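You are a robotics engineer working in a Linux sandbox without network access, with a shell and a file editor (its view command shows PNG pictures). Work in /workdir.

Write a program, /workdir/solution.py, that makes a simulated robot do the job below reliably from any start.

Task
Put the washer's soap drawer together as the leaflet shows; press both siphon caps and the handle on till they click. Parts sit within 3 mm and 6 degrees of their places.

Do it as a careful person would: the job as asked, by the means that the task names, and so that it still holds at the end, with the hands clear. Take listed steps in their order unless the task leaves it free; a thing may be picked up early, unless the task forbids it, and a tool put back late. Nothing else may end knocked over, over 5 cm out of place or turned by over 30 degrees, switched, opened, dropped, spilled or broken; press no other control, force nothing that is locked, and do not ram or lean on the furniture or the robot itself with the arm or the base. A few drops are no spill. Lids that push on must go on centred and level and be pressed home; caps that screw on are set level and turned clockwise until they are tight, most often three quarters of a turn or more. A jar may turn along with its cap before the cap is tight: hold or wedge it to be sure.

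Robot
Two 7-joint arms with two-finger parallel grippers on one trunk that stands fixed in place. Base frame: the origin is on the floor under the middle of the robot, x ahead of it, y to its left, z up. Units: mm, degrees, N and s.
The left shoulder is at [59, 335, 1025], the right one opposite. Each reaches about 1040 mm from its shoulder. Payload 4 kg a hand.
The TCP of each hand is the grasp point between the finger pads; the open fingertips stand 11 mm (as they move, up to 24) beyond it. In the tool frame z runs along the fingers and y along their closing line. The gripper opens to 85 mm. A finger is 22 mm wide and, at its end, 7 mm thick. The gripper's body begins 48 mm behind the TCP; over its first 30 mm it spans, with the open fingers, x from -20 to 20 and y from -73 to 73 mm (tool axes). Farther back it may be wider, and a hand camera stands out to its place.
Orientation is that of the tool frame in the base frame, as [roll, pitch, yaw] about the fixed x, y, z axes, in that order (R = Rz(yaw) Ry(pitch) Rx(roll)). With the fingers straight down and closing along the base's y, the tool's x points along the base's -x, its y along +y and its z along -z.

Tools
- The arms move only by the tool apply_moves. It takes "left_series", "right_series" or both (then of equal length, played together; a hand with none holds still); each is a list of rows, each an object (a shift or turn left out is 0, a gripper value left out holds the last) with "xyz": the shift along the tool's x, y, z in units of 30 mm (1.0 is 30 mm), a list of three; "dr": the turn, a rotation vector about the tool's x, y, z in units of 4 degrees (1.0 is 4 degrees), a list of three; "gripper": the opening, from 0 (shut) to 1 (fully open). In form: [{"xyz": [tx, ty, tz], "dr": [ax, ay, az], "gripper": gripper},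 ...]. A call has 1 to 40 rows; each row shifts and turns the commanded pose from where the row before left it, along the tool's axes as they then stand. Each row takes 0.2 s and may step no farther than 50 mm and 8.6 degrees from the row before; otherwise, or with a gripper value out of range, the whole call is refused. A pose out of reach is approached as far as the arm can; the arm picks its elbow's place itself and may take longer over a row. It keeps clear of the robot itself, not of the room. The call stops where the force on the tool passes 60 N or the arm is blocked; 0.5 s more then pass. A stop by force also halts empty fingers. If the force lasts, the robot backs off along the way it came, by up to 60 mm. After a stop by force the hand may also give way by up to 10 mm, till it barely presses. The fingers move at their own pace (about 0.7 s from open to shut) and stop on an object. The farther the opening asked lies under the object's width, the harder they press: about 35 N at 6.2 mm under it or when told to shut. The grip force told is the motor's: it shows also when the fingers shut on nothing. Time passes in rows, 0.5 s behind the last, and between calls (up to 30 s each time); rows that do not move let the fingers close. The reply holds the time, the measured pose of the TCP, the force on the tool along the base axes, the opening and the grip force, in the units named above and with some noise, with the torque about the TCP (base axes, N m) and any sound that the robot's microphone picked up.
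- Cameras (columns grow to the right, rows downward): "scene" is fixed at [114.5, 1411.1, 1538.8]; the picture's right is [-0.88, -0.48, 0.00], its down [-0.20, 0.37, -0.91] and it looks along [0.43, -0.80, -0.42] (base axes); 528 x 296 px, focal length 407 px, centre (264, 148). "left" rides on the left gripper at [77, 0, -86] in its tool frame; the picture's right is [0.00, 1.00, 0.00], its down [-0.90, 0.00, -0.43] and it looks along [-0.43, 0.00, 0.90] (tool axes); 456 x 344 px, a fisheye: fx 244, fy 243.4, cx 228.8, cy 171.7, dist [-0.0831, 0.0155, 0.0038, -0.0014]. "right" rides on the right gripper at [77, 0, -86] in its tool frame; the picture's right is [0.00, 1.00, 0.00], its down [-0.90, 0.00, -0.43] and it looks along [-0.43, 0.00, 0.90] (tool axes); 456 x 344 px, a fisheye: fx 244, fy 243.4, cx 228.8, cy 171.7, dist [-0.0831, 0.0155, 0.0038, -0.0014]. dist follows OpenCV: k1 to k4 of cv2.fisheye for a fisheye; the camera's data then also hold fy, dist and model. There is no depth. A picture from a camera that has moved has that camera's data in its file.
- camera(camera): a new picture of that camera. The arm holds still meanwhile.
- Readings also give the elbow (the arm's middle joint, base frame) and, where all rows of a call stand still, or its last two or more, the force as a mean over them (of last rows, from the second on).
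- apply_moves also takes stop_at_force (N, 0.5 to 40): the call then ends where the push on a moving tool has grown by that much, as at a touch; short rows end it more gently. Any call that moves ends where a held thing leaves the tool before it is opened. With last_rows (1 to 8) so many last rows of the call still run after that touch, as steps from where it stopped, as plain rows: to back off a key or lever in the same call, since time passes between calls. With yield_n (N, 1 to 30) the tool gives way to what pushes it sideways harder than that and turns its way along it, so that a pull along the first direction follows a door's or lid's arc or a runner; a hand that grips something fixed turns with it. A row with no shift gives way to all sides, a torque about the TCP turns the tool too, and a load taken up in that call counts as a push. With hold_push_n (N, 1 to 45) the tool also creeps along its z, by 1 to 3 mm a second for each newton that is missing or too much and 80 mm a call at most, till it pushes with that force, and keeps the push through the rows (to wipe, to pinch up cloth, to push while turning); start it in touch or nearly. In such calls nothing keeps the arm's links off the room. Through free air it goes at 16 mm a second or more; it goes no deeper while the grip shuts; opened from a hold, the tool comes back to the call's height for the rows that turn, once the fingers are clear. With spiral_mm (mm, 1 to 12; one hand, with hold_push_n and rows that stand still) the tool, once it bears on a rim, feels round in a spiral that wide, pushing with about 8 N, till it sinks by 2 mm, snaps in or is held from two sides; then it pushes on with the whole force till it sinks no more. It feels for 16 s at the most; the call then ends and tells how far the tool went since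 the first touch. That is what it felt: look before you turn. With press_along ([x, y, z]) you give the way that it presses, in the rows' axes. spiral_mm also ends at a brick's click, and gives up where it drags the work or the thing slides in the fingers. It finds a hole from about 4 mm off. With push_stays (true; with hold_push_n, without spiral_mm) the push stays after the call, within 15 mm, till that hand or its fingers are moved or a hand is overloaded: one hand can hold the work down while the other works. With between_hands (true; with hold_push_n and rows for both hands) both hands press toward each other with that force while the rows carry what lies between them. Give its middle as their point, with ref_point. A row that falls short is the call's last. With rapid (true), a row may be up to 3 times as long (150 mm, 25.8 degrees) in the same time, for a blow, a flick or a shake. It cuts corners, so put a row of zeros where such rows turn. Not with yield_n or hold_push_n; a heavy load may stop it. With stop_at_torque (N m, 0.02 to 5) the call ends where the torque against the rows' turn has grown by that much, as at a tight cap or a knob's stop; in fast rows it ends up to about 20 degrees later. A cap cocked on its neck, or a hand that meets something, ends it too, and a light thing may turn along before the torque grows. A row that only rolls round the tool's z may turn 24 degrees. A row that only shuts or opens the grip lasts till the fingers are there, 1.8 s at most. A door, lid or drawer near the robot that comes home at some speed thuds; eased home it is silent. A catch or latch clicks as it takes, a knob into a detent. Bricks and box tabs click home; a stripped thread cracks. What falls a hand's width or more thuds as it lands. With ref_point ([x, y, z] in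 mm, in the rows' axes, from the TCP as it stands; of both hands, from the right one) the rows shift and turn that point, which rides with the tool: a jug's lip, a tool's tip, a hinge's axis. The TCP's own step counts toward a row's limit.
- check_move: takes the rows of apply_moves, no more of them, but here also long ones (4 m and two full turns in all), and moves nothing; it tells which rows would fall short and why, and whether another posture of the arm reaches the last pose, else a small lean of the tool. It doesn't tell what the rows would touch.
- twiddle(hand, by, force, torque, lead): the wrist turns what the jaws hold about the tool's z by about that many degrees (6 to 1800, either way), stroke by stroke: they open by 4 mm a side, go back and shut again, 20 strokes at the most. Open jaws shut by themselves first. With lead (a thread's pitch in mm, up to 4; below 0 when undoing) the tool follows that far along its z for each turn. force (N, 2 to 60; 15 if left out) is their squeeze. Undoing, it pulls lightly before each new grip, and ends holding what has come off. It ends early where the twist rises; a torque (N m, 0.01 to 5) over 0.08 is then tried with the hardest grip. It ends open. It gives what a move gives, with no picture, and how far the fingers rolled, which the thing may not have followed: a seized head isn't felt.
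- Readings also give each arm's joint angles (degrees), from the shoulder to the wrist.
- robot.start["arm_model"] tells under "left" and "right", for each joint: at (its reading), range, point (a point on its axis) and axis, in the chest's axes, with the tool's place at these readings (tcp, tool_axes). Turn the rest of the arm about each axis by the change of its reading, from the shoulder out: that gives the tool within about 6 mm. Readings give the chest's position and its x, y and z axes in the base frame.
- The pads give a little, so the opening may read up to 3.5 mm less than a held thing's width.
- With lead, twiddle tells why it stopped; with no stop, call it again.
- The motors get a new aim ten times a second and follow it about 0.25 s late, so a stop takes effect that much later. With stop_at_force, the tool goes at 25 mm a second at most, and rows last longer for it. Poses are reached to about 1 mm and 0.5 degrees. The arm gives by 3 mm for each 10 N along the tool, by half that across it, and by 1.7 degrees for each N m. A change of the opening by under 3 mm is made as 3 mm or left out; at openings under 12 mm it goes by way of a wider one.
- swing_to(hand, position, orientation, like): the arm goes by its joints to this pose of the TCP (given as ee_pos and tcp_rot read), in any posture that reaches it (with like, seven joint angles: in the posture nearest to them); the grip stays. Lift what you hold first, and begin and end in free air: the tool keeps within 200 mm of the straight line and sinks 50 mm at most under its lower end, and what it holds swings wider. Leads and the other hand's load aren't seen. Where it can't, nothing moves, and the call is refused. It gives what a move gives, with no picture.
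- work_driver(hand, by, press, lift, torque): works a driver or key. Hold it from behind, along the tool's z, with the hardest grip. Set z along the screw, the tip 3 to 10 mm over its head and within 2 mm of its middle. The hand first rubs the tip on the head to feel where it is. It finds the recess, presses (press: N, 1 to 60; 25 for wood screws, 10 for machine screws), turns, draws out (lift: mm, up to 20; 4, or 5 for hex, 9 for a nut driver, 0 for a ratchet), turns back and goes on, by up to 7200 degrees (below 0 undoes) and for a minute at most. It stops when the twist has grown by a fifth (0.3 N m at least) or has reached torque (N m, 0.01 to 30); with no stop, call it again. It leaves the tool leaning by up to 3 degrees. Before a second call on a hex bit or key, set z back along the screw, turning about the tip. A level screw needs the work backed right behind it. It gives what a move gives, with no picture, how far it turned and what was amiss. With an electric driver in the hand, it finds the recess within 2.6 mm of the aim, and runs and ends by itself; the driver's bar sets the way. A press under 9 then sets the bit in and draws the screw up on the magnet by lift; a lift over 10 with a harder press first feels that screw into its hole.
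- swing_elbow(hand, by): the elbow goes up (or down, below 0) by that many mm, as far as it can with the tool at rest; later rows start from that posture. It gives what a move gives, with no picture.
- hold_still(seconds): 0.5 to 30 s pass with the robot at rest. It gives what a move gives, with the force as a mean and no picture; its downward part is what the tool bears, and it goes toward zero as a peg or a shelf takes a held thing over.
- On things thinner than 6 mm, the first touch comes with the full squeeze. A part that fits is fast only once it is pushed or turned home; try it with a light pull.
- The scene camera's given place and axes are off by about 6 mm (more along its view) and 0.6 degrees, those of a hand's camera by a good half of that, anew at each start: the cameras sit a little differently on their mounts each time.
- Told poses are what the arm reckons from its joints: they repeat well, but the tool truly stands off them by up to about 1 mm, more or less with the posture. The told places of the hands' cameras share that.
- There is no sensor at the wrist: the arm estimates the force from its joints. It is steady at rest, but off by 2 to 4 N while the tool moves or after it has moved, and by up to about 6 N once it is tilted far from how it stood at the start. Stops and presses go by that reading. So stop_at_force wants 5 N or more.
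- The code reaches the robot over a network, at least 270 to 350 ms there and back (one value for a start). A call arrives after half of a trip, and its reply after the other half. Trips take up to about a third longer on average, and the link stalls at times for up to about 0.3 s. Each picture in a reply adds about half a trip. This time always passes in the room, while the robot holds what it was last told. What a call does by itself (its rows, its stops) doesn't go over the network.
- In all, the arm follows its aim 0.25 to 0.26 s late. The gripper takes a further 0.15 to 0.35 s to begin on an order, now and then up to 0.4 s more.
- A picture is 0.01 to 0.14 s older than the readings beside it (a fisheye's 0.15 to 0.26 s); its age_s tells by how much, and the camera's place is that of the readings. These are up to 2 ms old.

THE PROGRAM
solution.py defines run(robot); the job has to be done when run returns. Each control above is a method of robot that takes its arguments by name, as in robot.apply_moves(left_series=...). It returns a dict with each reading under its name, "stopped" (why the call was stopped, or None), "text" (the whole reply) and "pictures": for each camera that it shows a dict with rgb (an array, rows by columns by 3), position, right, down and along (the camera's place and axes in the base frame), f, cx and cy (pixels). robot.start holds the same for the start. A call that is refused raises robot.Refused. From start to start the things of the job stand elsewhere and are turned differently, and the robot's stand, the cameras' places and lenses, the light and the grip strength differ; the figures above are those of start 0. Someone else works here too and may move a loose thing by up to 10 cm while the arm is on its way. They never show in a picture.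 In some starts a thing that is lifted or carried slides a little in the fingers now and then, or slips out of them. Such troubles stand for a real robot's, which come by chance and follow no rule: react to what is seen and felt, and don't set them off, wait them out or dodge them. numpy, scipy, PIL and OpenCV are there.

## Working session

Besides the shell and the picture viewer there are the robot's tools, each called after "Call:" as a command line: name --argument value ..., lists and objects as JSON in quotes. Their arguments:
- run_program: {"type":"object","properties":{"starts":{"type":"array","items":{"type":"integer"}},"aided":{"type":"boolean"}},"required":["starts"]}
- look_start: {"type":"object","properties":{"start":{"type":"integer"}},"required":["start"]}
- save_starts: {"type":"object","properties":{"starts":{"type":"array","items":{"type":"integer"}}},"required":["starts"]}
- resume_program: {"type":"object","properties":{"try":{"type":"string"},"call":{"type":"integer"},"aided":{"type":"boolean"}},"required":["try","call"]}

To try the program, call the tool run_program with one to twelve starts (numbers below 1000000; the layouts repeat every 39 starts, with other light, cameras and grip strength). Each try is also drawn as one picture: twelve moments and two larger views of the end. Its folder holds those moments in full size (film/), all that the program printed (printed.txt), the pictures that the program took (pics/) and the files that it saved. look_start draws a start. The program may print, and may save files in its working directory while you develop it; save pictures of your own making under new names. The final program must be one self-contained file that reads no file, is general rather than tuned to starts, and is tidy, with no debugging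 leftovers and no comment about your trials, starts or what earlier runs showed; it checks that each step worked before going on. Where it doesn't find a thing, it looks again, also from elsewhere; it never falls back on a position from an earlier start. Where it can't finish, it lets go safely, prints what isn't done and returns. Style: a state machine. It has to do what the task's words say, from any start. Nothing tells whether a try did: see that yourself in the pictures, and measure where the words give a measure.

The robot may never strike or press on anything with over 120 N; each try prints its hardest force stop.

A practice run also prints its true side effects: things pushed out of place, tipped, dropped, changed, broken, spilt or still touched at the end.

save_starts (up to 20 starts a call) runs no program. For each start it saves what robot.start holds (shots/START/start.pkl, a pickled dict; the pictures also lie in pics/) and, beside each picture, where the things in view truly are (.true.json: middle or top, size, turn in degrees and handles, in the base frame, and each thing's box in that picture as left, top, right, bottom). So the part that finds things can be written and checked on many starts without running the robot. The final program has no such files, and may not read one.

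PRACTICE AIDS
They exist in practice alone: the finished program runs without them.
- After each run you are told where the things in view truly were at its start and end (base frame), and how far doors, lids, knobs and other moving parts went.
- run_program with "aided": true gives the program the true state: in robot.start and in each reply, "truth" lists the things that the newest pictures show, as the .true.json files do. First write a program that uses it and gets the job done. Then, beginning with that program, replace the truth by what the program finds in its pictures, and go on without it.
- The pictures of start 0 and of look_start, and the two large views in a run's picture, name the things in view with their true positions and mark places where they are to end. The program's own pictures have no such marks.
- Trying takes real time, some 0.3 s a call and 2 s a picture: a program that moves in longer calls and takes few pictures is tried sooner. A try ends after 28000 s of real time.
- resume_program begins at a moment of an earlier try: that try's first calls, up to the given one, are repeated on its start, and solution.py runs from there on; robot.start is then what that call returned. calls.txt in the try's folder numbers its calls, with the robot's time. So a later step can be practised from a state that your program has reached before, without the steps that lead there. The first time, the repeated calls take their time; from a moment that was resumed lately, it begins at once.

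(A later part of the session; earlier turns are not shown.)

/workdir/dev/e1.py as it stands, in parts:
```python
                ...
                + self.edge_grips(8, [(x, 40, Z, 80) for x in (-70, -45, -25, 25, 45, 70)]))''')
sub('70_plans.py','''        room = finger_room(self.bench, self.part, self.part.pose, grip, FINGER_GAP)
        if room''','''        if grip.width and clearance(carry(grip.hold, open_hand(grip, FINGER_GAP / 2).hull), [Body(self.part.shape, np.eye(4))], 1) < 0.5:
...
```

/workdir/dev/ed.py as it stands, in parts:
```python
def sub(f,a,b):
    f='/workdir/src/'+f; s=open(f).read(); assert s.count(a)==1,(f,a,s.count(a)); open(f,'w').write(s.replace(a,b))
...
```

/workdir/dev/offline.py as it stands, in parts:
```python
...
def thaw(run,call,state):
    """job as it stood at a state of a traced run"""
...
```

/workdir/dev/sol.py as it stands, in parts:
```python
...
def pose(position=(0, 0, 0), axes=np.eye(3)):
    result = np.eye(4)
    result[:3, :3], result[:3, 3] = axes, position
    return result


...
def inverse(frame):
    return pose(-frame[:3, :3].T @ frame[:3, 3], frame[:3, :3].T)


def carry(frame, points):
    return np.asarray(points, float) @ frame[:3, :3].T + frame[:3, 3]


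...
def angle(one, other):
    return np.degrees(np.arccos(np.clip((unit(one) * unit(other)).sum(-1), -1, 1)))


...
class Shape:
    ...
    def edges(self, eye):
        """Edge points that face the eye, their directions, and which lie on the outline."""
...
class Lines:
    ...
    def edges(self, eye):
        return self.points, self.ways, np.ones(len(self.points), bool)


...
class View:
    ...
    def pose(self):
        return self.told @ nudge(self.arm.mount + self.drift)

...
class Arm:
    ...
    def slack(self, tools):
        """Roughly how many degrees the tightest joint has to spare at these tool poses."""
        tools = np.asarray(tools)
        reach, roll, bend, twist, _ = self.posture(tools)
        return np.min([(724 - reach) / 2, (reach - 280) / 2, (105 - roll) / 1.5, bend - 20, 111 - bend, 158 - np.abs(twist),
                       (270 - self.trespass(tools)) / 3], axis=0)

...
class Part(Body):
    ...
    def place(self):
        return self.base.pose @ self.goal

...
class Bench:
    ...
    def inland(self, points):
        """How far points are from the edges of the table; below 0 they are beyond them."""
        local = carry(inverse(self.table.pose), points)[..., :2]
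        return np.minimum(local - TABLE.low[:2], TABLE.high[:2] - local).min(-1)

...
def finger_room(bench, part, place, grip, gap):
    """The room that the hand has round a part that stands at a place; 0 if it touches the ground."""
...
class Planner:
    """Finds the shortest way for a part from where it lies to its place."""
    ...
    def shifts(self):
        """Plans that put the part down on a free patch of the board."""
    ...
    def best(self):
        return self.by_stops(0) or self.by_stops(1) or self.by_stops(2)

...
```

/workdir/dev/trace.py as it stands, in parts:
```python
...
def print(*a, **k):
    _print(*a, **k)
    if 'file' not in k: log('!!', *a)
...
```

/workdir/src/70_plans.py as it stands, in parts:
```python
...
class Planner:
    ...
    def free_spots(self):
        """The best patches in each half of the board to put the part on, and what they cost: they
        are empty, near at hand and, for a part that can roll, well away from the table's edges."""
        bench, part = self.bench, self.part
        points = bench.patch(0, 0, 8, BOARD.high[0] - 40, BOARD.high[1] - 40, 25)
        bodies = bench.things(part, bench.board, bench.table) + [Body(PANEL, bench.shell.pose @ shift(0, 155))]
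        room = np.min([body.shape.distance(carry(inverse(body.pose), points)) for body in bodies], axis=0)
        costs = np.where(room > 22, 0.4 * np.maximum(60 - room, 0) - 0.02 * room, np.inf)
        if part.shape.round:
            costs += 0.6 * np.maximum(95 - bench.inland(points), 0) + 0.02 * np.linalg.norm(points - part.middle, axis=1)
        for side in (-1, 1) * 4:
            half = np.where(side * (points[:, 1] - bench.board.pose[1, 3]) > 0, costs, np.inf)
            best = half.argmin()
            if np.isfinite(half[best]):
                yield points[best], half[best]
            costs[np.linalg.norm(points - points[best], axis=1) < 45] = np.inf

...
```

```bash
cd /workdir; cat src/50_parts*; cat runs/069_start421/printed.txt; cat runs/069_start423/printed.txt
```

```text
# ------------------------------------------------------------------ the parts

Grip = namedtuple("Grip", "hold width cost")
LEANS = (0, -10, 10, -20, 20, -30, 30)
FINE_LEANS = LEANS + (-15, 15, -24, 24, -27, 27, -35, 35)
STEEP_LEANS = (0, -15, 15, -30, 30, -38, 38, -45, 45, -52, 52)
HALF_TURN = turn(Z, 180)


def pinches(point, closing, approach, width, depth, leans=(0,), cost=0.0):
    """Grips on a point of a part, leant about the closing line, with the camera on either side.
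    The lowest corner of the fingertips goes 'depth' beyond the point."""
    for lean, side in itertools.product(leans, (1, -1)):
        forward = carry(turn(closing, lean), unit(approach))
        beyond = (depth - 11 * abs(np.sin(np.radians(lean)))) / np.cos(np.radians(lean))
        tcp = np.asarray(point, float) - (fingertip(width) - beyond) * forward
        yield Grip(frame_of(tcp, forward, side * closing), width, cost + 0.15 * abs(lean))


def deepest(grip, points):
    """How far inside the outline of the pads the deepest of some points of a part lies."""
    x, _, z = carry(inverse(grip.hold), points).T
    return np.minimum(11 - np.abs(x), fingertip(grip.width) - z).max(initial=0)


def corner_first(half, side, top, lean):
    """The way into a gap that is a millimetre wider than the part: one corner dips in and is
    laid against its wall, and the other then swings down past the opposite wall."""
    leant = turn(Y, side * lean, about=side * half * X)
    touch = side * (1.0 - 4.5 * np.tan(np.radians(lean)))
    return [shift(-side * 2.5, 0, top + 7) @ leant, shift(-side * 2.5, 0, top - 4.5) @ leant,
            shift(touch, 0, top - 4.5) @ leant, shift(side, 0, top - 4.5), shift(0, 0, top - 8)]


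class Part(Body):
    """A part of the kit: how it can lie, how it is held, and how it goes to its place.
    Its goal is given in the frame of its base; it goes there against its own z."""

    rests = (turn(X, 90), turn(X, -90))
    twins, lookalikes = (np.eye(4),), ()
    clicks = passes = False
    hardest_push, least_gap = 50.0, 1.7

    def __init__(self, name, shape, colour, base, goal, rack=None):
        super().__init__(shape, None, colour)
        self.name, self.base, self.goal, self.rack = name, base, goal, rack
        self.fitted = self.clicked = False

    @property
    def down(self):
        """The way down, in the part's own axes."""
        return -self.pose[2, :3]

    @property
    def place(self):
        return self.base.pose @ self.goal

    def levelled(self):
        """Its pose without a tilt of a few degrees, since a part that nearly lies flat mostly does lie flat."""
        down = unit(np.where(np.abs(self.down) < 0.09, 0, self.down))
        return self.pose @ turn(np.cross(down, self.down), angle(down, self.down), self.shape.middle)

    def marks(self, up_to=np.inf):
        """Some points on it, up to a height over its foot, that a picture of it should show."""
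        points = self.shape.creases[0]
        points = points[points[:, 2] <= up_to]
        return carry(self.pose, points[::1 + len(points) // 30])

    def sides(self):
        """For each picture that is taken before it is gripped, the sides to take it from."""
        return [[heading(azimuth, 80) for azimuth in range(0, 360, 90)], [heading(azimuth, 45) for azimuth in range(0, 360, 30)]]

    def sides_for_aiming(self):
        """The same for the pictures that are taken when it is held before its place."""
        return [[self.place[:3, 1] * side + 0.7 * Z for side in (-1, 1)]]

    def grips(self):
        """Grips with which it can go to its place."""
        raise NotImplementedError

    def loose_grips(self):
        """Grips with which it can be put down elsewhere or passed to the other hand."""
        raise NotImplementedError

    def bite(self, grip):
        """How deep it lies between the pads, on the side where that is least."""
        across = carry(inverse(grip.hold), self.shape.hull)[:, 1]
        return min(deepest(grip, self.shape.hull[side * across > grip.width / 2 - 0.7]) for side in (-1, 1))

    def narrowest(self, grip):
        """The least width that it can have between the pads in a grip."""
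        return grip.width

    def set_downs(self):
        """Ways to put it down from which it is easier to take, each with what it costs."""
        return [(rest, 0.0) for rest in self.rests]

    def prods(self):
        """Poses of the shut fingers just behind it, from which they can push it home."""
        return []

    def topples(self):
        """Whether it will lie down by itself when it is let go as it stands."""
        return False

    def entry_path(self):
        """The poses, counted from its goal, through which it is led in."""
        raise NotImplementedError

    def guided(self, hold):
        """The pose of the tool, in the frame of the part, by which it is led in."""
        return hold

    def stations(self):
        """The shifts and turns, in the base frame, from its place to where it is held on the way in."""
        return self.place @ np.array([np.eye(4), shift(z=6) @ self.entry_path()[0]]) @ inverse(self.place)

    def in_place(self):
        distance, degrees = self.miss()
        return distance < 2.4 and degrees < 4.8

    def engaged(self):
        """Whether it sits on its post or in its holes, pressed home or not."""
        x, y, z = carry(inverse(self.place), self.middle) - self.shape.middle
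        return self.clicks and np.hypot(x, y) < 3.5 and z < PEG_LENGTH and self.miss()[1] < 9

    def miss(self):
        """How far it is from its place, in mm and in degrees."""
        centre = pose(self.shape.middle)
        return min((apart(self.place @ centre, self.pose @ twin @ centre) for twin in self.twins), key=sum)


class Cap(Part):
    """A siphon cap; its z runs from the open end to the closed one, and it lies on its +y side."""

    rests = (turn(X, -90), np.eye(4))
    twins = tuple(turn(Z, yaw) for yaw in range(0, 360, 30))
    clicks = True

    def sides(self):
        if abs(self.down[2]) > 0.8:
            return super().sides()
        return super().sides()[:1] + [[self.pose[:3, 2] * side + 0.8 * Z for side in (-1, 1)]]

    def sides_for_aiming(self):
        return [[heading(azimuth, 42) for azimuth in (-90, -65, -40, 40, 65, 90)]]

    def grips(self):
        return [grip for yaw in range(0, 180, 30)
                for grip in pinches((0, 0, 26), heading(yaw), -Z, 2 * CAP_RADIUS, 6, LEANS[:5])]

    def loose_grips(self):
        if abs(self.down[2]) > 0.8:
            down = Z * np.sign(self.down[2])
            return [grip for yaw in range(0, 180, 30) for grip in
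                    pinches(self.shape.middle - 4 * down, heading(yaw), down, 2 * CAP_RADIUS, 8, STEEP_LEANS)]
        grips = list(pinches(self.shape.middle, Z, Y, CAP_LENGTH, 8, LEANS, 12))
        for roll, height in itertools.product((0, -12, 12, -24, 24), (21, 27, 14, 32, 8, 37, 1)):
            down = carry(turn(Z, roll), Y)
            grips += pinches((0, 0, height), np.cross(Z, down), down, 2 * CAP_RADIUS, 8.5 - abs(roll) / 4,
                             STEEP_LEANS, 0.4 * abs(roll) + 0.4 * abs(height - 21))
        for skew in (-75, -60, -45, -30, -15, 15, 30, 45, 60, 75):
            closing = carry(turn(Y, skew), Z)
            grips += pinches(self.shape.middle, closing, Y, np.abs(closing) @ (2 * CAP_RADIUS, 0, CAP_LENGTH), 8, LEANS[:5], 35)
        return grips

    def narrowest(self, grip):
        """Taken askew, it may swing straight between the pads."""
        return 2 * CAP_RADIUS

    def bite(self, grip):
        return deepest(grip, np.outer(np.arange(CAP_LENGTH - 1), Z))

    def set_downs(self):
        return [(np.eye(4), 0.0), (turn(X, -90), 60.0)]

    def prods(self):
        return [grip for yaw in range(0, 180, 30) for grip in pinches((0, 0, CAP_LENGTH + 5), heading(yaw), -Z, 0, 0, LEANS[:5])]

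    def entry_path(self):
        return [shift(z=POST_TOP - FLOOR + 5), shift(z=POST_TOP - FLOOR - 10)]

    def miss(self):
        return np.linalg.norm(carry(self.place, self.shape.middle) - self.middle), angle(self.place[:3, 2], self.pose[:3, 2])

    def bore(self, view, others):
        """How plainly the picture shows the open end at z = 0 (above 0) or at the other end (below 0)."""
        for height, sign in ((0, 1), (CAP_LENGTH, -1)):
            middle, rim = (carry(self.pose, circle(1, 0.4) * radius + height * Z) for radius in (2.0, 7.8))
            facing = unit(view.eye - middle.mean(0)) @ self.pose[:3, 2] * -sign
            if facing > 0.4 and view.sees(np.vstack([middle, rim]), others).mean() > 0.85:
                inner, outer = (np.median(sample(view.rgb, view.project(ring)[None])[..., 2]) for ring in (middle, rim))
                return sign * np.clip((0.65 - inner / outer) / 0.2, -1, 1)
        return 0.0

    def orient(self, views, others):
        """Sets its frame by the open end; tells whether the pictures showed which end that is."""
        vote = sum(self.bore(view, others) for view in views)
        if vote < 0:
            self.pose = self.pose @ turn(X, 180, about=self.shape.middle)
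        if abs(self.down[2]) < 0.8:
            self.pose = self.pose @ turn(Z, np.degrees(np.arctan2(-self.down[0], self.down[1])))
        return abs(vote) > 0.5


class Plate(Part):
    """A part that stands on its edge in a rack, and is held at the top by its faces."""

    passes = True

    def sides(self):
        return [[self.pose[:3, 1] * side + 1.4 * Z for side in (-1, 1)]] if self.down[2] < -0.98 else super().sides()

    def face_grips(self, thickness, rims):
        """Grips on its faces, at points 7 mm inside its rim (x, z, the way in)."""
        return [grip for (x, z, inward), depth in itertools.product(rims, (7, 1))
                for grip in pinches((x, 0, z), Y, inward, thickness, depth, STEEP_LEANS[:7], 1.5 * (7 - depth))]

    def edge_grips(self, thickness, spans):
        """Grips from above on two of its edges (x, z, closing line, width); the firmest cost least."""
        bites = ((thickness / 2 - 0.5, (0, -8, 8)), (thickness / 2 + 0.7, (0, -8, 8)), (7, STEEP_LEANS[:7]), (13, STEEP_LEANS[:7]))
        return [grip for (x, z, closing, width), (depth, leans) in itertools.product(spans, bites) if abs(self.down @ closing) < 0.8
                for grip in pinches((x, 0, z), closing, self.down - closing * (self.down @ closing), width, depth, leans,
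                                    13 - depth + 0.1 * np.hypot(x, z - 28))]


class Divider(Plate):
    """A plate that is held by its tab and slides down between ribs."""

    twins = (np.eye(4), HALF_TURN)

    def grips(self):
        tab = self.shape.boxes[1].mean(1)
        return list(pinches(tab, Y, -Z, 4, 6.5, FINE_LEANS)) + list(pinches(tab, Y, -Z, 4, -1, LEANS[:5], 25))

    def loose_grips(self):
        half = self.shape.high[0]
        rims = [(0, 61, -Z), (0, 7, Z)] + [rim for side in (-1, 1) for rim in (
            (side * (half - 7), 24, -side * X), (side * (half - 7), 41, -Z - side * X), (side * 18, 7, Z))]
        spans = ([(0, z, X, 2 * half) for z in (3, 12, 24, 34, 45)] + [(0, z, X, 25) for z in (56, 61, 64, 67)]
                 + [(x, 34, Z, 68) for x in (-10, 0, 10)] + [(x, 24, Z, 48) for x in (-31, -25, 25, 31)])
        return self.face_grips(4, rims) + self.edge_grips(4, spans)

    def entry_path(self):
        return corner_first(self.shape.high[0], np.sign(self.goal[0, 3]), RIM - FLOOR, 8.0)


class LongDivider(Divider):
    twins = (np.eye(4),)

    def loose_grips(self):
        rims = [(-15, 63, -Z), (-15, 7, Z), (70, 7, Z), (108, 26, -X), (-108, 26, X)] + [(x, 45, -Z) for x in (-66, 60)]
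        spans = [(x, 26, Z, 52) for x in (-105, -66, 30, 58, 80, 105)] + [(-15, 35, Z, 70)]
        return self.face_grips(4, rims) + self.edge_grips(4, spans)

    def entry_path(self):
        return corner_first(self.shape.high[0], -1, RIM - FLOOR, 2.4)


class Cover(Part):
    rests = (np.eye(4),)

    def sides_for_aiming(self):
        return [[heading(azimuth, 28) for azimuth in range(0, 360, 30)]]

    def grips(self):
        knob = self.shape.boxes[1].mean(1)
        return list(pinches(knob, Y, -Z, 12, 5, LEANS[:5])) + list(pinches(knob, X, -Z, 27, 5, LEANS[:5], 8))

    def loose_grips(self):
        return self.grips() + [grip for x, side, depth in itertools.product((0, 20, -20), (-1, 1), (2, 6))
                               for grip in pinches((x, 0, 7.5), Y, side * Z, 70, depth, STEEP_LEANS[:7], 15 - depth)]

    @property
    def passes(self):
        return self.down[2] > -0.7

    def entry_path(self):
        """Down past the tab of the divider, then up to it."""
        return [shift(-3, 0, 18), shift(-3, 0, 9.5), shift(z=8.5), shift(z=4)]


class Panel(Plate):
    lookalikes = tuple(turn(axis, 180, about=40 * Z) for axis in (X, Y, Z))

    def sides_for_aiming(self):
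        return [[-self.place[:3, 1] + 0.7 * Z]]

    def grips(self):
        return [grip for x in (0, -20, 20) for grip in pinches((x, 0, 71), Y, -Z, 8, 9, LEANS[:5], abs(x))]

    def loose_grips(self):
        return (self.face_grips(8, [(0, 71, -Z), (0, 9, Z), (71, 40, -X), (-71, 40, X)])
                + self.edge_grips(8, [(x, 40, Z, 80) for x in (-70, -45, -25, 25, 45, 70)]))

    def entry_path(self):
        """One end is laid against the rail's face, and that end's hook goes over the rail first."""
        leant = turn(Y, 4.0, about=45.5 * X)
        return [shift(2, 2.5, 62) @ leant, shift(2, 2.5, 50.8) @ leant, shift(2, -0.7, 50.8) @ leant,
                shift(2, -0.7, 45.5) @ leant, shift(-1.3, -0.7, 45.5) @ leant, shift(-1, -0.7, 45.5), shift(z=41)]


class Handle(Part):
    """Its z runs from the tips of the pegs to the back of the bar."""

    rests = (turn(X, 90), np.eye(4), turn(X, 180))
    twins = (np.eye(4), HALF_TURN)
    clicks, hardest_push, least_gap = True, 17.0, 0.6

    def sides_for_aiming(self):
        return [[heading(-100, 55)], [heading(-165, 15)], [heading(azimuth, 35) for azimuth in (60, 90, 120, 150)]]

    def grips(self):
        return [grip for side in (-1, 1) for grip in pinches((0, 0, 28), Z, side * Y, 14, 0.5)]

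    def loose_grips(self):
        grips, standing = [], abs(self.down[2]) > 0.75
        down = Z * np.sign(self.down[2]) if standing else Y * np.sign(self.down[1])
        for depth in (5, 1, -2.5):
            for x in (0, -14, 14, -54.5, 54.5):
                grips += pinches((x, 0, 28), Y if standing else Z, down, 16 if standing else 14, depth, LEANS[:5],
                                 0.3 * abs(x) + 2 * (5 - depth))
            for x in (-35, 35) if depth > 0 and not standing else ():
                grips += pinches((x, 0, 8.5), X, down, 14, depth + 1, LEANS[:3], 20 - 2 * depth)
        return grips

    def set_downs(self):
        """Flat on its side; one that stands on its pegs is leant over until it will lie down."""
        if abs(self.down[2]) > 0.75:
            base = np.eye(4) if self.down[2] < 0 else turn(X, 180)
            return [(turn(X, lean) @ base, 0.0) for lean in ((-35, 35) if self.down[2] < 0 else (-50, 50))]
        return [(turn(X, -90) @ twin, 0.0) for twin in self.twins]

    def prods(self):
        return list(pinches((0, 0, 54), Z, Y * np.sign(self.down[1]), 0, 6))

    def topples(self):
        return 0.5 < abs(self.down[2]) < 0.9

    def entry_path(self):
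        return [shift(z=PEG_LENGTH + 5), shift(z=PEG_LENGTH - 2.5)]

    def guided(self, hold):
        """The finger behind the bar only just fits there; the hand leans away from the panel, about the pegs."""
        return turn(X, -2.5 - np.degrees(np.arcsin(hold[2, 2])), about=2 * Z) @ hold


def kit(shell):
    """The parts in the order of the leaflet, with their goals and the racks in which they come."""
    racks = [shift(x, y) for x, y in PLATE_RACKS]
    panel = Panel("front panel", PANEL, "grey", shell, shift(0, 132.5, 0), shift(50, 304))
    return [Cap("siphon cap", CAP, "blue", shell, shift(x, y, FLOOR + 2)) for x, y in POSTS] + [
        LongDivider("long divider", LONG_DIVIDER, "grey", shell, shift(z=FLOOR) @ turn(Z, 90), shift(-100, -20) @ turn(Z, 90)),
        Divider("short divider", PLATE, "green", shell, shift(-ROW, NEAR_SLOTS[0], FLOOR), racks[1]),
        Divider("short divider", PLATE, "green", shell, shift(-ROW, NEAR_SLOTS[1], FLOOR), racks[0]),
        Divider("sieve", SIEVE, "black", shell, shift(ROW, FAR_SLOTS[1], FLOOR), racks[2]),
        Divider("gel flap", PLATE, "orange", shell, shift(ROW, FAR_SLOTS[0], FLOOR), racks[3]),
        Cover("softener cover", COVER, "blue", shell, shift(-ROW, 69.5, RIM - 6) @ turn(Z, -90)),
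        panel,
        Handle("handle", HANDLE, "grey", panel, shift(0, 4 - PEG_LENGTH, HOLE_HEIGHT) @ turn(X, -90), shift(60, 210, 3))]


set_down: there is no clear way for the left hand
set_down: there is no clear way for the left hand
set_down: there is no clear way for the left hand
set_down: there is no clear way for the left hand
set_down: there is no clear way for the left hand
recheck: the handle is not seen in its place
The drawer is put together.
take: the siphon cap left the fingers
take: the sieve left the fingers
back_out: the sieve does not go in
back_out: the sieve does not go in
back_out: the sieve does not go in
The drawer is put together.
```

```bash
cd /workdir; python3 - <<'E'
import glob,re,collections
C=collections.defaultdict(list)
for f in sorted(glob.glob('runs/06[4678]_*/log.txt')):
    part=None
    for l in open(f):
        m=re.match(r'== choose_grip \[(.*?)\]',l)
        if m: part=m.group(1)
        m=re.match(r'\s+plan (\w+) (\w+) .* to \[(.*)\]',l)
        if m and m.group(2)!='final': C[part,m.group(2)].append((m.group(1)[0],)+tuple(int(float(x)) for x in m.group(3).split(',')))
for k,v in C.items(): print(k,len(v),v)
E
cat dev/t_handle.py; cat dev/t_lay.py | head -40; grep -n "PLATE_RACKS =" src/20*; sed -n 198,204p src/20_shapes*
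```

```text
('siphon cap', 'shift') 159 [('l', -58, 100, 0), ('r', 213, -248, 1), ('r', -42, -160, 11), ('r', -17, 250, 0), ('l', -7, 266, 11), ('l', -8, 175, 0), ('r', -39, -250, 11), ('l', -58, -250, 0), ('l', -58, 100, 0), ('r', -42, -159, 11), ('r', -17, 250, 0), ('r', -42, -159, 11), ('r', -58, -250, 0), ('r', -58, -250, 0), ('r', -42, -159, 11), ('r', -58, -250, 0), ('r', -68, 84, 11), ('l', -58, 100, 0), ('r', -58, -250, 0), ('r', -58, 81, 11), ('l', -58, 100, 0), ('l', -58, 100, 0), ('r', 213, -247, 1), ('r', -58, -131, 11), ('r', -17, 250, 0), ('r', 213, -247, 2), ('r', -42, -159, 11), ('r', -17, 250, 0), ('l', -58, 100, 0), ('r', -17, 250, 0), ('r', -58, -250, 0), ('r', -58, 81, 11), ('l', -58, 100, 0), ('r', -58, 81, 11), ('l', -58, 100, 0), ('r', -58, -250, 0), ('r', -42, -140, 11), ('l', -58, -250, 0), ('r', -42, -140, 11), ('l', -58, -250, 0), ('r', -42, -159, 11), ('r', -58, -250, 0), ('l', -58, 100, 0), ('r', -58, -250, 0), ('r', -42, -159, 11), ('r', -58, -250, 0), ('r', -39, -250, 11), ('l', -58, -250, 0), ('l', -58, -250, 0), ('r', -58, -250, 0), ('l', -58, 100, 0), ('r', 212, -248, 1), ('r', 185, -271, 1), ('r', -42, -159, 11), ('r', -17, 250, 0), ('r', -42, 166, 11), ('r', -58, 175, 0), ('r', -58, 156, 11), ('l', -58, 175, 0), ('r', -58, 269, 11), ('r', -58, 250, 0), ('l', -49, 234, 11), ('r', -58, 250, 0), ('l', -24, 266, 11), ('l', -58, 100, 0), ('r', -42, -140, 11), ('l', -58, -250, 0), ('r', -39, 250, 11), ('r', -58, 250, 0), ('r', -42, -159, 11), ('l', -58, -250, 0), ('r', -42, -159, 11), ('l', -58, -250, 0), ('r', -58, 81, 11), ('l', -17, 250, 0), ('r', -58, -150, 0), ('r', -42, -160, 11), ('r', -58, 275, 0), ('l', -58, -131, 11), ('r', -58, -250, 0), ('r', -39, -250, 11), ('l', -58, -250, 0), ('l', -42, -160, 11), ('r', -58, -250, 0), ('r', -58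, -250, 0), ('r', -49, -266, 11), ('r', -58, -250, 0), ('r', -58, -150, 0), ('r', -42, -159, 11), ('r', -58, -250, 0), ('r', -42, -160, 11), ('l', -58, 125, 0), ('l', -42, 109, 11), ('l', -42, 109, 11), ('l', -58, 100, 0), ('r', -42, -159, 11), ('l', -58, 100, 0), ('l', -58, 100, 0), ('r', -42, -160, 11), ('l', -58, -250, 0), ('r', -39, -250, 11), ('l', -58, 100, 0), ('r', -58, 81, 11), ('l', -58, 100, 0), ('l', -58, -250, 0), ('r', -42, -159, 11), ('r', -58, -250, 0), ('r', -58, -250, 0), ('r', -58, -250, 0), ('r', -58, -250, 0), ('r', -49, -234, 11), ('r', -58, -150, 0), ('r', -39, -250, 11), ('l', -58, 100, 0), ('r', -42, -141, 11), ('l', -58, 100, 0), ('r', -58, -250, 0), ('r', -58, 175, 0), ('r', -58, 156, 11), ('l', -58, 175, 0), ('r', -42, -159, 11), ('l', -58, -250, 0), ('l', -42, -159, 11), ('l', -58, -250, 0), ('l', -58, 100, 0), ('r', -17, 250, 0), ('r', -39, -250, 11), ('l', -58, -250, 0), ('l', -58, 150, 0), ('r', -17, 250, 0), ('r', -42, 165, 11), ('r', -58, 175, 0), ('r', -42, -160, 11), ('r', -58, -250, 0), ('r', -42, -160, 11), ('r', -58, -250, 0), ('l', -42, -141, 11), ('l', -58, -250, 0), ('l', -58, -250, 0), ('r', -42, -141, 11), ('l', -58, -250, 0), ('r', -42, -159, 11), ('r', -58, -131, 11), ('r', -17, 250, 0), ('r', -49, -234, 11), ('r', -58, -150, 0), ('r', -58, -250, 0), ('r', -39, -250, 11), ('l', -58, -250, 0), ('l', -42, -159, 11), ('r', -58, -250, 0), ('r', 17, 250, 0), ('r', -42, 241, 11), ('r', -58, 250, 0), ('r', -58, 250, 0), ('l', -58, 100, 0), ('r', -42, -259, 11), ('r', -42, -159, 11), ('r', -58, -250, 0)]
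('handle', 'shift') 21 [('l', -50, 215, 8), ('l', -41, 200, 8), ('l', -110, 225, 2), ('l', -110, 225, 2), ('l', -110, 225, 2), ('r', -91, -135, 8), ('l', -100, 262, 29), ('l', -50, 215, 8), ('l', -85, 184, 8), ('l', -83, -150, 8), ('l', -50, 215, 8), ('l', -83, 225, 8), ('l', -117, -150, 8), ('l', -41, 200, 8), ('l', -82, 225, 8), ('l', -82, 225, 8), ('l', -100, 208, 8), ('r', -91, -135, 8), ('l', -91, -165, 8), ('l', -118, -150, 8), ('l', -85, -159, 8)]
('gel flap', 'shift') 3 [('r', -31, -158, 29), ('r', -83, -179, 2), ('r', -117, 121, 2)]
('gel flap', 'pass') 2 [('l', -90, -224, 79), ('r', -49, 151, 76)]
from offline import *
import re
runs=sorted(glob.glob('/workdir/runs/022_*')+glob.glob('/workdir/runs/036_*'))[int(sys.argv[1])::2]
for d in runs:
    run=d.split('/')[-1]; L=open(d+'/log.txt').read()
    Ns=[int(n) for n in re.findall(r'== take_stock .*views=(\d+)',L)]
    Ns=Ns[:1]+[int(n) for n in re.findall(r'== take_stock \[handle.*views=(\d+)',L)][:3]+[int(n) for n in re.findall(r'== take_stock \[front.*views=(\d+)',L)][:1]
    recs=pickle.load(open(d+'/views.pkl','rb'))
    for N in Ns:
        b,V=replay(run,min(N,len(recs)-1)); h=b.parts[-1]; h.pose=None
        T=[t['centre'] for r in recs[N-10:N] for t in r['readings'].get('truth') or [] if 'handle' in t['name']]
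        S=Search(b,h,V[N-10:N]); M=[]
        f=S.refine
        def g(s):
            r=f(s); M.append(round(float(r),2)); return r
        S.refine=g; t=time.time(); ok=S.spot()
        print(run,N,ok,carry(inverse(b.board.pose),T[-1]).round() if T else None,(h.middle-T[-1]).round(1) if ok and T else '',M,round(time.time()-t),flush=True)
from offline import *
for s in range(29):
    T=truth(s); bd=[t for t in T if 'board' in t['name']][0]; c=np.array(bd['centre'])
    print(s,c[:2],bd.get('turn'), [(t['name'].split()[-1],(np.array(t['centre'])-[c[0],c[1],750]).astype(int).tolist()) for t in T if any(k in t['name'] for k in('cap','handle','cover'))])
print(T[0])
193:PLATE_RACKS = ((-15, -290), (85, -210), (-15, -210), (85, -290))
RACKS = Shape(
    [box for x, y in PLATE_RACKS for box in cheeks(x, y, 40, 2.5, 8.5, (0, 12))]
    + [box for y in (-35, 65) for box in cheeks(-100, y, 30, 2.5, 8.5, (0, 12), along=1)]
    + [box for x in (-15, 115) for box in cheeks(x, 304, 24, 4.5, 10.5, (0, 14))]
    + [box for y in (-90, 50) for box in cheeks(55, y, 40, 71, 79, (0, 12), along=1)]
    + cheeks(60, 210, 94, 4, 12, (0, 10)) + [(*span, 206, 214, 0, 10) for span in ((13, 21), (29, 91), (99, 107))]
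    + [(15, 95, -151, -143, 0, 12)])
```

```bash
cd /workdir/dev; export OMP_NUM_THREADS=1 OPENBLAS_NUM_THREADS=1; cp -r ../src ../tmp/src_069; nproc; cat ed.py; cat build.py
cat > t_spots.py <<'E'
from offline import *
from multiprocessing import Pool
cases=[]
for f in sorted(glob.glob('/workdir/runs/0[56]?_*/log.txt')):
    if not os.path.exists(f[:-7]+'states.pkl'): continue
    L=open(f).read()
    for m in re.finditer(r'== choose_grip \[(.*?)\].*call=(\d+)\n\s+plan (\w+) (shift|pass) (.*)',L):
        if m.group(1)!='siphon cap': cases.append((f.split('/')[-2],int(m.group(2)),m.group(1)))
def one(c):
    try: job=thaw(c[0],c[1],'choose_grip')
    except Exception as e: return f'{c} ERR {e!r}'
    b,p=job.bench,job.part; t0=time.process_time()
    P=Planner(b,p); pl=P.best() if p is job.due else next(P.shifts(),None)
    if pl is None: return f'{c} NONE'
    t=p.pose@pl.grip.hold; u=pl.place@pl.grip.hold
    mid=carry(pl.place,p.shape.middle)
    return f"{c} {pl.arm.name[0]} {'final' if pl.final else 'pass' if pl.onward else 'shift'} from {carry(inverse(b.board.pose),p.middle).round()[:2]} to {carry(inverse(b.board.pose),mid).round()} inland {b.inland(mid):.0f} tilt {angle(u[:3,2],-Z):.0f} slack {pl.arm.slack([t,u]).round()} room {finger_room(b,p,pl.place,pl.grip,5):.0f} cpu {time.process_time()-t0:.0f}"
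if __name__=='__main__':
    print(len(cases))
    with Pool(int(sys.argv[1])) as pool:
        for r in pool.imap(one,cases): print(r,flush=True)
E
timeout 560 python3 t_spots.py 4 > ../tmp/spots_old.txt 2>&1; wc -l ../tmp/spots_old.txt; cut -c1-190 ../tmp/spots_old.txt | tail -70
```

```text
1
def sub(f,a,b):
    f='/workdir/src/'+f; s=open(f).read(); assert s.count(a)==1,(f,a,s.count(a)); open(f,'w').write(s.replace(a,b))
def between(f,a,b,new):
    """replace from the start of a up to the start of b (b=None: to the end)"""
    f='/workdir/src/'+f; s=open(f).read(); assert s.count(a)==1,(f,a,s.count(a)); i=s.index(a); j=len(s) if b is None else s.index(b,i+1)
    open(f,'w').write(s[:i]+new+s[j:])
import glob,sys
def source(): return ''.join(open(f).read() for f in sorted(glob.glob('/workdir/src/*.py')))
if __name__=='__main__':
    s=source().rstrip()+'\n'
    open('/workdir/dev/sol.py','w').write(s)
    for f in sys.argv[1:]: s+='\n\n'+open(f).read()
    open('/workdir/solution.py','w').write(s)
46 ../tmp/spots_old.txt
45
('055_start115', 416, 'handle') l shift from [-52. 139.] to [-58. 200.   8.] inland 97 tilt 10 slack [20. 22.] room 8 cpu 1
('055_start186', 397, 'gel flap') r pass from [  87. -257.] to [-100. -150.   98.] inland 55 tilt 53 slack [31. 42.] room 8 cpu 1
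('055_start186', 425, 'gel flap') r pass from [  24. -247.] to [-100. -150.   98.] inland 55 tilt 56 slack [39. 39.] room 8 cpu 2
('055_start52', 465, 'handle') l shift from [ 60. 210.] to [-100.  225.   16.] inland 55 tilt 35 slack [29. 31.] room 8 cpu 1
('055_start68', 393, 'handle') r shift from [ -7. 134.] to [-100. -150.    8.] inland 55 tilt 20 slack [23. 32.] room 8 cpu 1
('055_start70', 501, 'handle') l shift from [129. 200.] to [-100.  275.   17.] inland 55 tilt 51 slack [33. 43.] room 8 cpu 1
('055_start71', 456, 'handle') l shift from [-50.  11.] to [-58. 200.   8.] inland 97 tilt 0 slack [24. 17.] room 8 cpu 1
('055_start72', 460, 'handle') l shift from [ 95. 180.] to [-100.  175.    8.] inland 55 tilt 0 slack [11. 22.] room 8 cpu 2
('055_start74', 455, 'handle') l shift from [  0. 182.] to [-100. -150.    8.] inland 55 tilt 0 slack [19. 29.] room 8 cpu 1
('061_start398', 380, 'gel flap') r final from [  85. -290.] to [89. 20. 38.] inland 244 tilt 24 slack [ 6. 28.] room 8 cpu 0
('061_start398', 406, 'gel flap') r final from [  84. -290.] to [89. 20. 38.] inland 244 tilt 24 slack [ 6. 28.] room 8 cpu 0
('061_start398', 544, 'handle') l shift from [-40. 250.] to [-58. 200.   8.] inland 97 tilt 0 slack [25. 22.] room 8 cpu 1
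('063_start313', 447, 'handle') l shift from [108. 209.] to [-100.  225.    8.] inland 55 tilt 10 slack [18. 32.] room 8 cpu 1
('063_start321', 430, 'handle') l shift from [ 88. 171.] to [-100.  225.    8.] inland 55 tilt 0 slack [22. 26.] room 8 cpu 0
('063_start335', 540, 'handle') l shift from [131. 269.] to [-100. -150.    8.] inland 55 tilt 0 slack [28. 34.] room 8 cpu 1
('063_start335', 557, 'handle') l shift from [133. 269.] to [-100. -150.    8.] inland 55 tilt 0 slack [27. 34.] room 8 cpu 0
('063_start345', 453, 'handle') l shift from [ 95. 180.] to [-100.  175.    8.] inland 55 tilt 0 slack [10. 22.] room 8 cpu 2
('063_start349', 466, 'gel flap') r pass from [  84. -245.] to [-17. 250.  98.] inland 135 tilt 36 slack [25. 21.] room 8 cpu 1
('063_start349', 574, 'handle') l shift from [-52. 139.] to [-58. 200.   8.] inland 97 tilt 10 slack [20. 22.] room 8 cpu 0
('064_start232', 418, 'handle') l shift from [-52. 139.] to [-58. 200.   8.] inland 97 tilt 10 slack [20. 22.] room 8 cpu 1
('064_start242', 437, 'handle') l shift from [-40. 249.] to [-58. 200.   8.] inland 97 tilt 0 slack [25. 22.] room 8 cpu 1
('064_start247', 440, 'handle') l shift from [ 60. 210.] to [-100.  225.   16.] inland 55 tilt 35 slack [29. 31.] room 8 cpu 0
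('066_start533', 468, 'handle') l shift from [ 78. 215.] to [-100.  225.   16.] inland 55 tilt 35 slack [22. 39.] room 8 cpu 1
('066_start534', 421, 'handle') l shift from [109. 210.] to [-100.  225.   16.] inland 55 tilt 35 slack [36. 31.] room 8 cpu 1
('066_start535', 364, 'gel flap') NONE
('066_start535', 398, 'gel flap') r shift from [ -20. -171.] to [-100. -150.    2.] inland 55 tilt 7 slack [ 8. 20.] room 8 cpu 4
('066_start535', 421, 'gel flap') l pass from [ -98. -149.] to [-100. -250.   98.] inland 55 tilt 34 slack [36. 17.] room 8 cpu 1
('066_start536', 467, 'handle') r shift from [ -8. 134.] to [-100. -150.    8.] inland 55 tilt 20 slack [24. 23.] room 8 cpu 1
('066_start538', 452, 'handle') l shift from [129. 199.] to [-100.  275.   17.] inland 55 tilt 51 slack [34. 43.] room 8 cpu 1
('066_start539', 454, 'handle') l shift from [-49.  10.] to [-58. 200.   8.] inland 97 tilt 0 slack [25. 17.] room 8 cpu 1
('066_start540', 455, 'handle') l shift from [ 96. 180.] to [-100.  175.    8.] inland 55 tilt 0 slack [11. 22.] room 8 cpu 2
('066_start542', 470, 'handle') l shift from [  0. 182.] to [-100. -150.    8.] inland 55 tilt 0 slack [19. 29.] room 8 cpu 1
('067_start544', 426, 'handle') l shift from [-51. 139.] to [-58. 200.   8.] inland 97 tilt 10 slack [20. 22.] room 8 cpu 0
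('067_start547', 509, 'handle') l shift from [108. 210.] to [-100.  225.    8.] inland 55 tilt 10 slack [19. 32.] room 8 cpu 1
('067_start551', 423, 'handle') l shift from [ 63. 149.] to [-100. -150.    8.] inland 55 tilt 0 slack [25. 22.] room 8 cpu 0
('067_start554', 487, 'handle') l shift from [-40. 250.] to [-58. 200.   8.] inland 97 tilt 0 slack [25. 22.] room 8 cpu 0
('068_start555', 539, 'handle') l shift from [ 87. 170.] to [-100.  225.    8.] inland 55 tilt 0 slack [23. 26.] room 8 cpu 0
('068_start557', 503, 'handle') l shift from [ 17. 171.] to [-100.  225.    8.] inland 55 tilt 10 slack [20. 25.] room 8 cpu 0
('068_start558', 579, 'handle') l shift from [ 14. 220.] to [-100.  225.    8.] inland 55 tilt 10 slack [28. 22.] room 8 cpu 1
('068_start560', 471, 'gel flap') r shift from [  30. -173.] to [-100.  150.    2.] inland 55 tilt 8 slack [15. 22.] room 8 cpu 3
('068_start560', 498, 'gel flap') r pass from [-99. 149.] to [-58. 175.  98.] inland 97 tilt 42 slack [22. 19.] room 8 cpu 1
('068_start564', 569, 'handle') r shift from [-62.  20.] to [-100. -150.    8.] inland 55 tilt 10 slack [21. 23.] room 8 cpu 1
('068_start566', 553, 'handle') l shift from [ 29. 187.] to [-100. -150.    8.] inland 55 tilt 10 slack [20. 24.] room 8 cpu 1
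('068_start567', 524, 'handle') l shift from [ 82. 171.] to [-100. -150.    8.] inland 55 tilt 0 slack [26. 26.] room 8 cpu 0
('068_start569', 602, 'handle') l shift from [132. 269.] to [-100. -150.    8.] inland 55 tilt 0 slack [28. 34.] room 8 cpu 0
```

```bash
cd /workdir/dev; export OMP_NUM_THREADS=1 OPENBLAS_NUM_THREADS=1; python3 - <<'E'
from ed import *
sub('70_plans.py','''        """The best patches in each half of the board to put the part on, and what they cost: they
        are empty, near at hand and, for a part that can roll, well away from the table's edges."""''','''        """The best patches in each half of the board to put the part on, and what they cost: they
        are empty, near at hand and well away from the table's edges."""''')
sub('70_plans.py','''        if part.shape.round:
            costs += 0.6 * np.maximum(95 - bench.inland(points), 0) + 0.02 * np.linalg.norm(points - part.middle, axis=1)
''','''        costs += 0.6 * np.maximum(95 - bench.inland(points), 0) + 0.02 * np.linalg.norm(points - part.middle, axis=1)
''')
E
timeout 560 python3 t_spots.py 1 > ../tmp/spots_new.txt 2>&1; cut -c1-190 ../tmp/spots_new.txt | tail -70
```

```text
45
('055_start115', 416, 'handle') l shift from [-52. 139.] to [-58. 200.   8.] inland 97 tilt 10 slack [20. 22.] room 8 cpu 0
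('055_start186', 397, 'gel flap') r pass from [  87. -257.] to [ -58. -150.   98.] inland 97 tilt 53 slack [31. 39.] room 8 cpu 1
('055_start186', 425, 'gel flap') r pass from [  24. -247.] to [ -58. -150.   98.] inland 97 tilt 56 slack [39. 36.] room 8 cpu 1
('055_start52', 465, 'handle') l shift from [ 60. 210.] to [-50. 200.  16.] inland 105 tilt 35 slack [29. 34.] room 8 cpu 0
('055_start68', 393, 'handle') r shift from [ -7. 134.] to [-58. 200.   8.] inland 97 tilt 20 slack [23. 31.] room 8 cpu 1
('055_start70', 501, 'handle') NONE
('055_start71', 456, 'handle') l shift from [-50.  11.] to [-58. 200.   8.] inland 97 tilt 0 slack [24. 17.] room 8 cpu 1
('055_start72', 460, 'handle') l shift from [ 95. 180.] to [-50. 200.   8.] inland 105 tilt 0 slack [11. 24.] room 8 cpu 1
('055_start74', 455, 'handle') l shift from [  0. 182.] to [ 50. 275.   8.] inland 110 tilt 0 slack [19. 22.] room 8 cpu 1
('061_start398', 380, 'gel flap') r final from [  85. -290.] to [89. 20. 38.] inland 244 tilt 24 slack [ 6. 28.] room 8 cpu 0
('061_start398', 406, 'gel flap') r final from [  84. -290.] to [89. 20. 38.] inland 244 tilt 24 slack [ 6. 28.] room 8 cpu 0
('061_start398', 544, 'handle') l shift from [-40. 250.] to [-58. 225.   8.] inland 97 tilt 0 slack [25. 22.] room 8 cpu 0
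('063_start313', 447, 'handle') l shift from [108. 209.] to [-50. 200.   8.] inland 105 tilt 10 slack [18. 23.] room 8 cpu 0
('063_start321', 430, 'handle') l shift from [ 88. 171.] to [-50. 200.   8.] inland 105 tilt 0 slack [22. 27.] room 8 cpu 0
('063_start335', 540, 'handle') l shift from [131. 269.] to [ 50. 275.   8.] inland 110 tilt 0 slack [28. 32.] room 8 cpu 0
('063_start335', 557, 'handle') l shift from [133. 269.] to [ 50. 275.   8.] inland 110 tilt 0 slack [27. 32.] room 8 cpu 0
('063_start345', 453, 'handle') l shift from [ 95. 180.] to [-50. 200.   8.] inland 105 tilt 0 slack [10. 23.] room 8 cpu 1
('063_start349', 466, 'gel flap') r pass from [  84. -245.] to [  33. -250.   98.] inland 135 tilt 45 slack [25. 31.] room 8 cpu 1
('063_start349', 574, 'handle') l shift from [-52. 139.] to [-58. 200.   8.] inland 97 tilt 10 slack [20. 22.] room 8 cpu 0
('064_start232', 418, 'handle') l shift from [-52. 139.] to [-58. 200.   8.] inland 97 tilt 10 slack [20. 22.] room 8 cpu 0
('064_start242', 437, 'handle') l shift from [-40. 249.] to [-58. 225.   8.] inland 97 tilt 0 slack [25. 22.] room 8 cpu 0
('064_start247', 440, 'handle') l shift from [ 60. 210.] to [-50. 200.  16.] inland 105 tilt 35 slack [29. 33.] room 8 cpu 0
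('066_start533', 468, 'handle') l shift from [ 78. 215.] to [-58. 225.  16.] inland 97 tilt 35 slack [22. 33.] room 8 cpu 0
('066_start534', 421, 'handle') l shift from [109. 210.] to [-50. 200.  16.] inland 105 tilt 35 slack [36. 34.] room 8 cpu 0
('066_start535', 364, 'gel flap') NONE
('066_start535', 398, 'gel flap') r shift from [ -20. -171.] to [ -58. -150.    2.] inland 97 tilt 7 slack [ 8. 23.] room 8 cpu 3
('066_start535', 421, 'gel flap') l pass from [ -98. -149.] to [  33. -250.   98.] inland 135 tilt 37 slack [36. 24.] room 8 cpu 0
('066_start536', 467, 'handle') r shift from [ -8. 134.] to [-58. 200.   8.] inland 97 tilt 20 slack [24. 31.] room 8 cpu 1
('066_start538', 452, 'handle') NONE
('066_start539', 454, 'handle') l shift from [-49.  10.] to [-58. 200.   8.] inland 97 tilt 0 slack [25. 17.] room 8 cpu 1
('066_start540', 455, 'handle') l shift from [ 96. 180.] to [-50. 200.   8.] inland 105 tilt 0 slack [11. 24.] room 8 cpu 1
('066_start542', 470, 'handle') l shift from [  0. 182.] to [ 50. 275.   8.] inland 110 tilt 0 slack [19. 22.] room 8 cpu 1
('067_start544', 426, 'handle') l shift from [-51. 139.] to [-58. 200.   8.] inland 97 tilt 10 slack [20. 22.] room 8 cpu 0
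('067_start547', 509, 'handle') l shift from [108. 210.] to [-50. 200.   8.] inland 105 tilt 10 slack [19. 23.] room 8 cpu 0
('067_start551', 423, 'handle') l shift from [ 63. 149.] to [-50. 200.   8.] inland 105 tilt 10 slack [24. 23.] room 8 cpu 0
('067_start554', 487, 'handle') l shift from [-40. 250.] to [-58. 225.   8.] inland 97 tilt 0 slack [25. 22.] room 8 cpu 0
('068_start555', 539, 'handle') l shift from [ 87. 170.] to [-50. 200.   8.] inland 105 tilt 0 slack [23. 30.] room 8 cpu 0
('068_start557', 503, 'handle') l shift from [ 17. 171.] to [-50. 200.   8.] inland 105 tilt 10 slack [20. 22.] room 8 cpu 0
('068_start558', 579, 'handle') l shift from [ 14. 220.] to [-58. 225.   8.] inland 97 tilt 10 slack [28. 24.] room 8 cpu 1
('068_start560', 471, 'gel flap') r shift from [  30. -173.] to [ -58. -150.    2.] inland 97 tilt 8 slack [15. 17.] room 8 cpu 4
('068_start560', 498, 'gel flap') r pass from [-99. 149.] to [-58. 175.  98.] inland 97 tilt 42 slack [22. 19.] room 8 cpu 1
('068_start564', 569, 'handle') r shift from [-62.  20.] to [-58. 200.   8.] inland 97 tilt 0 slack [26. 18.] room 8 cpu 1
('068_start566', 553, 'handle') l shift from [ 29. 187.] to [-50. 200.   8.] inland 105 tilt 10 slack [20. 11.] room 8 cpu 1
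('068_start567', 524, 'handle') l shift from [ 82. 171.] to [-50. 200.   8.] inland 105 tilt 10 slack [43. 29.] room 8 cpu 0
('068_start569', 602, 'handle') l shift from [132. 269.] to [ 50. 275.   8.] inland 110 tilt 0 slack [28. 32.] room 8 cpu 0
```

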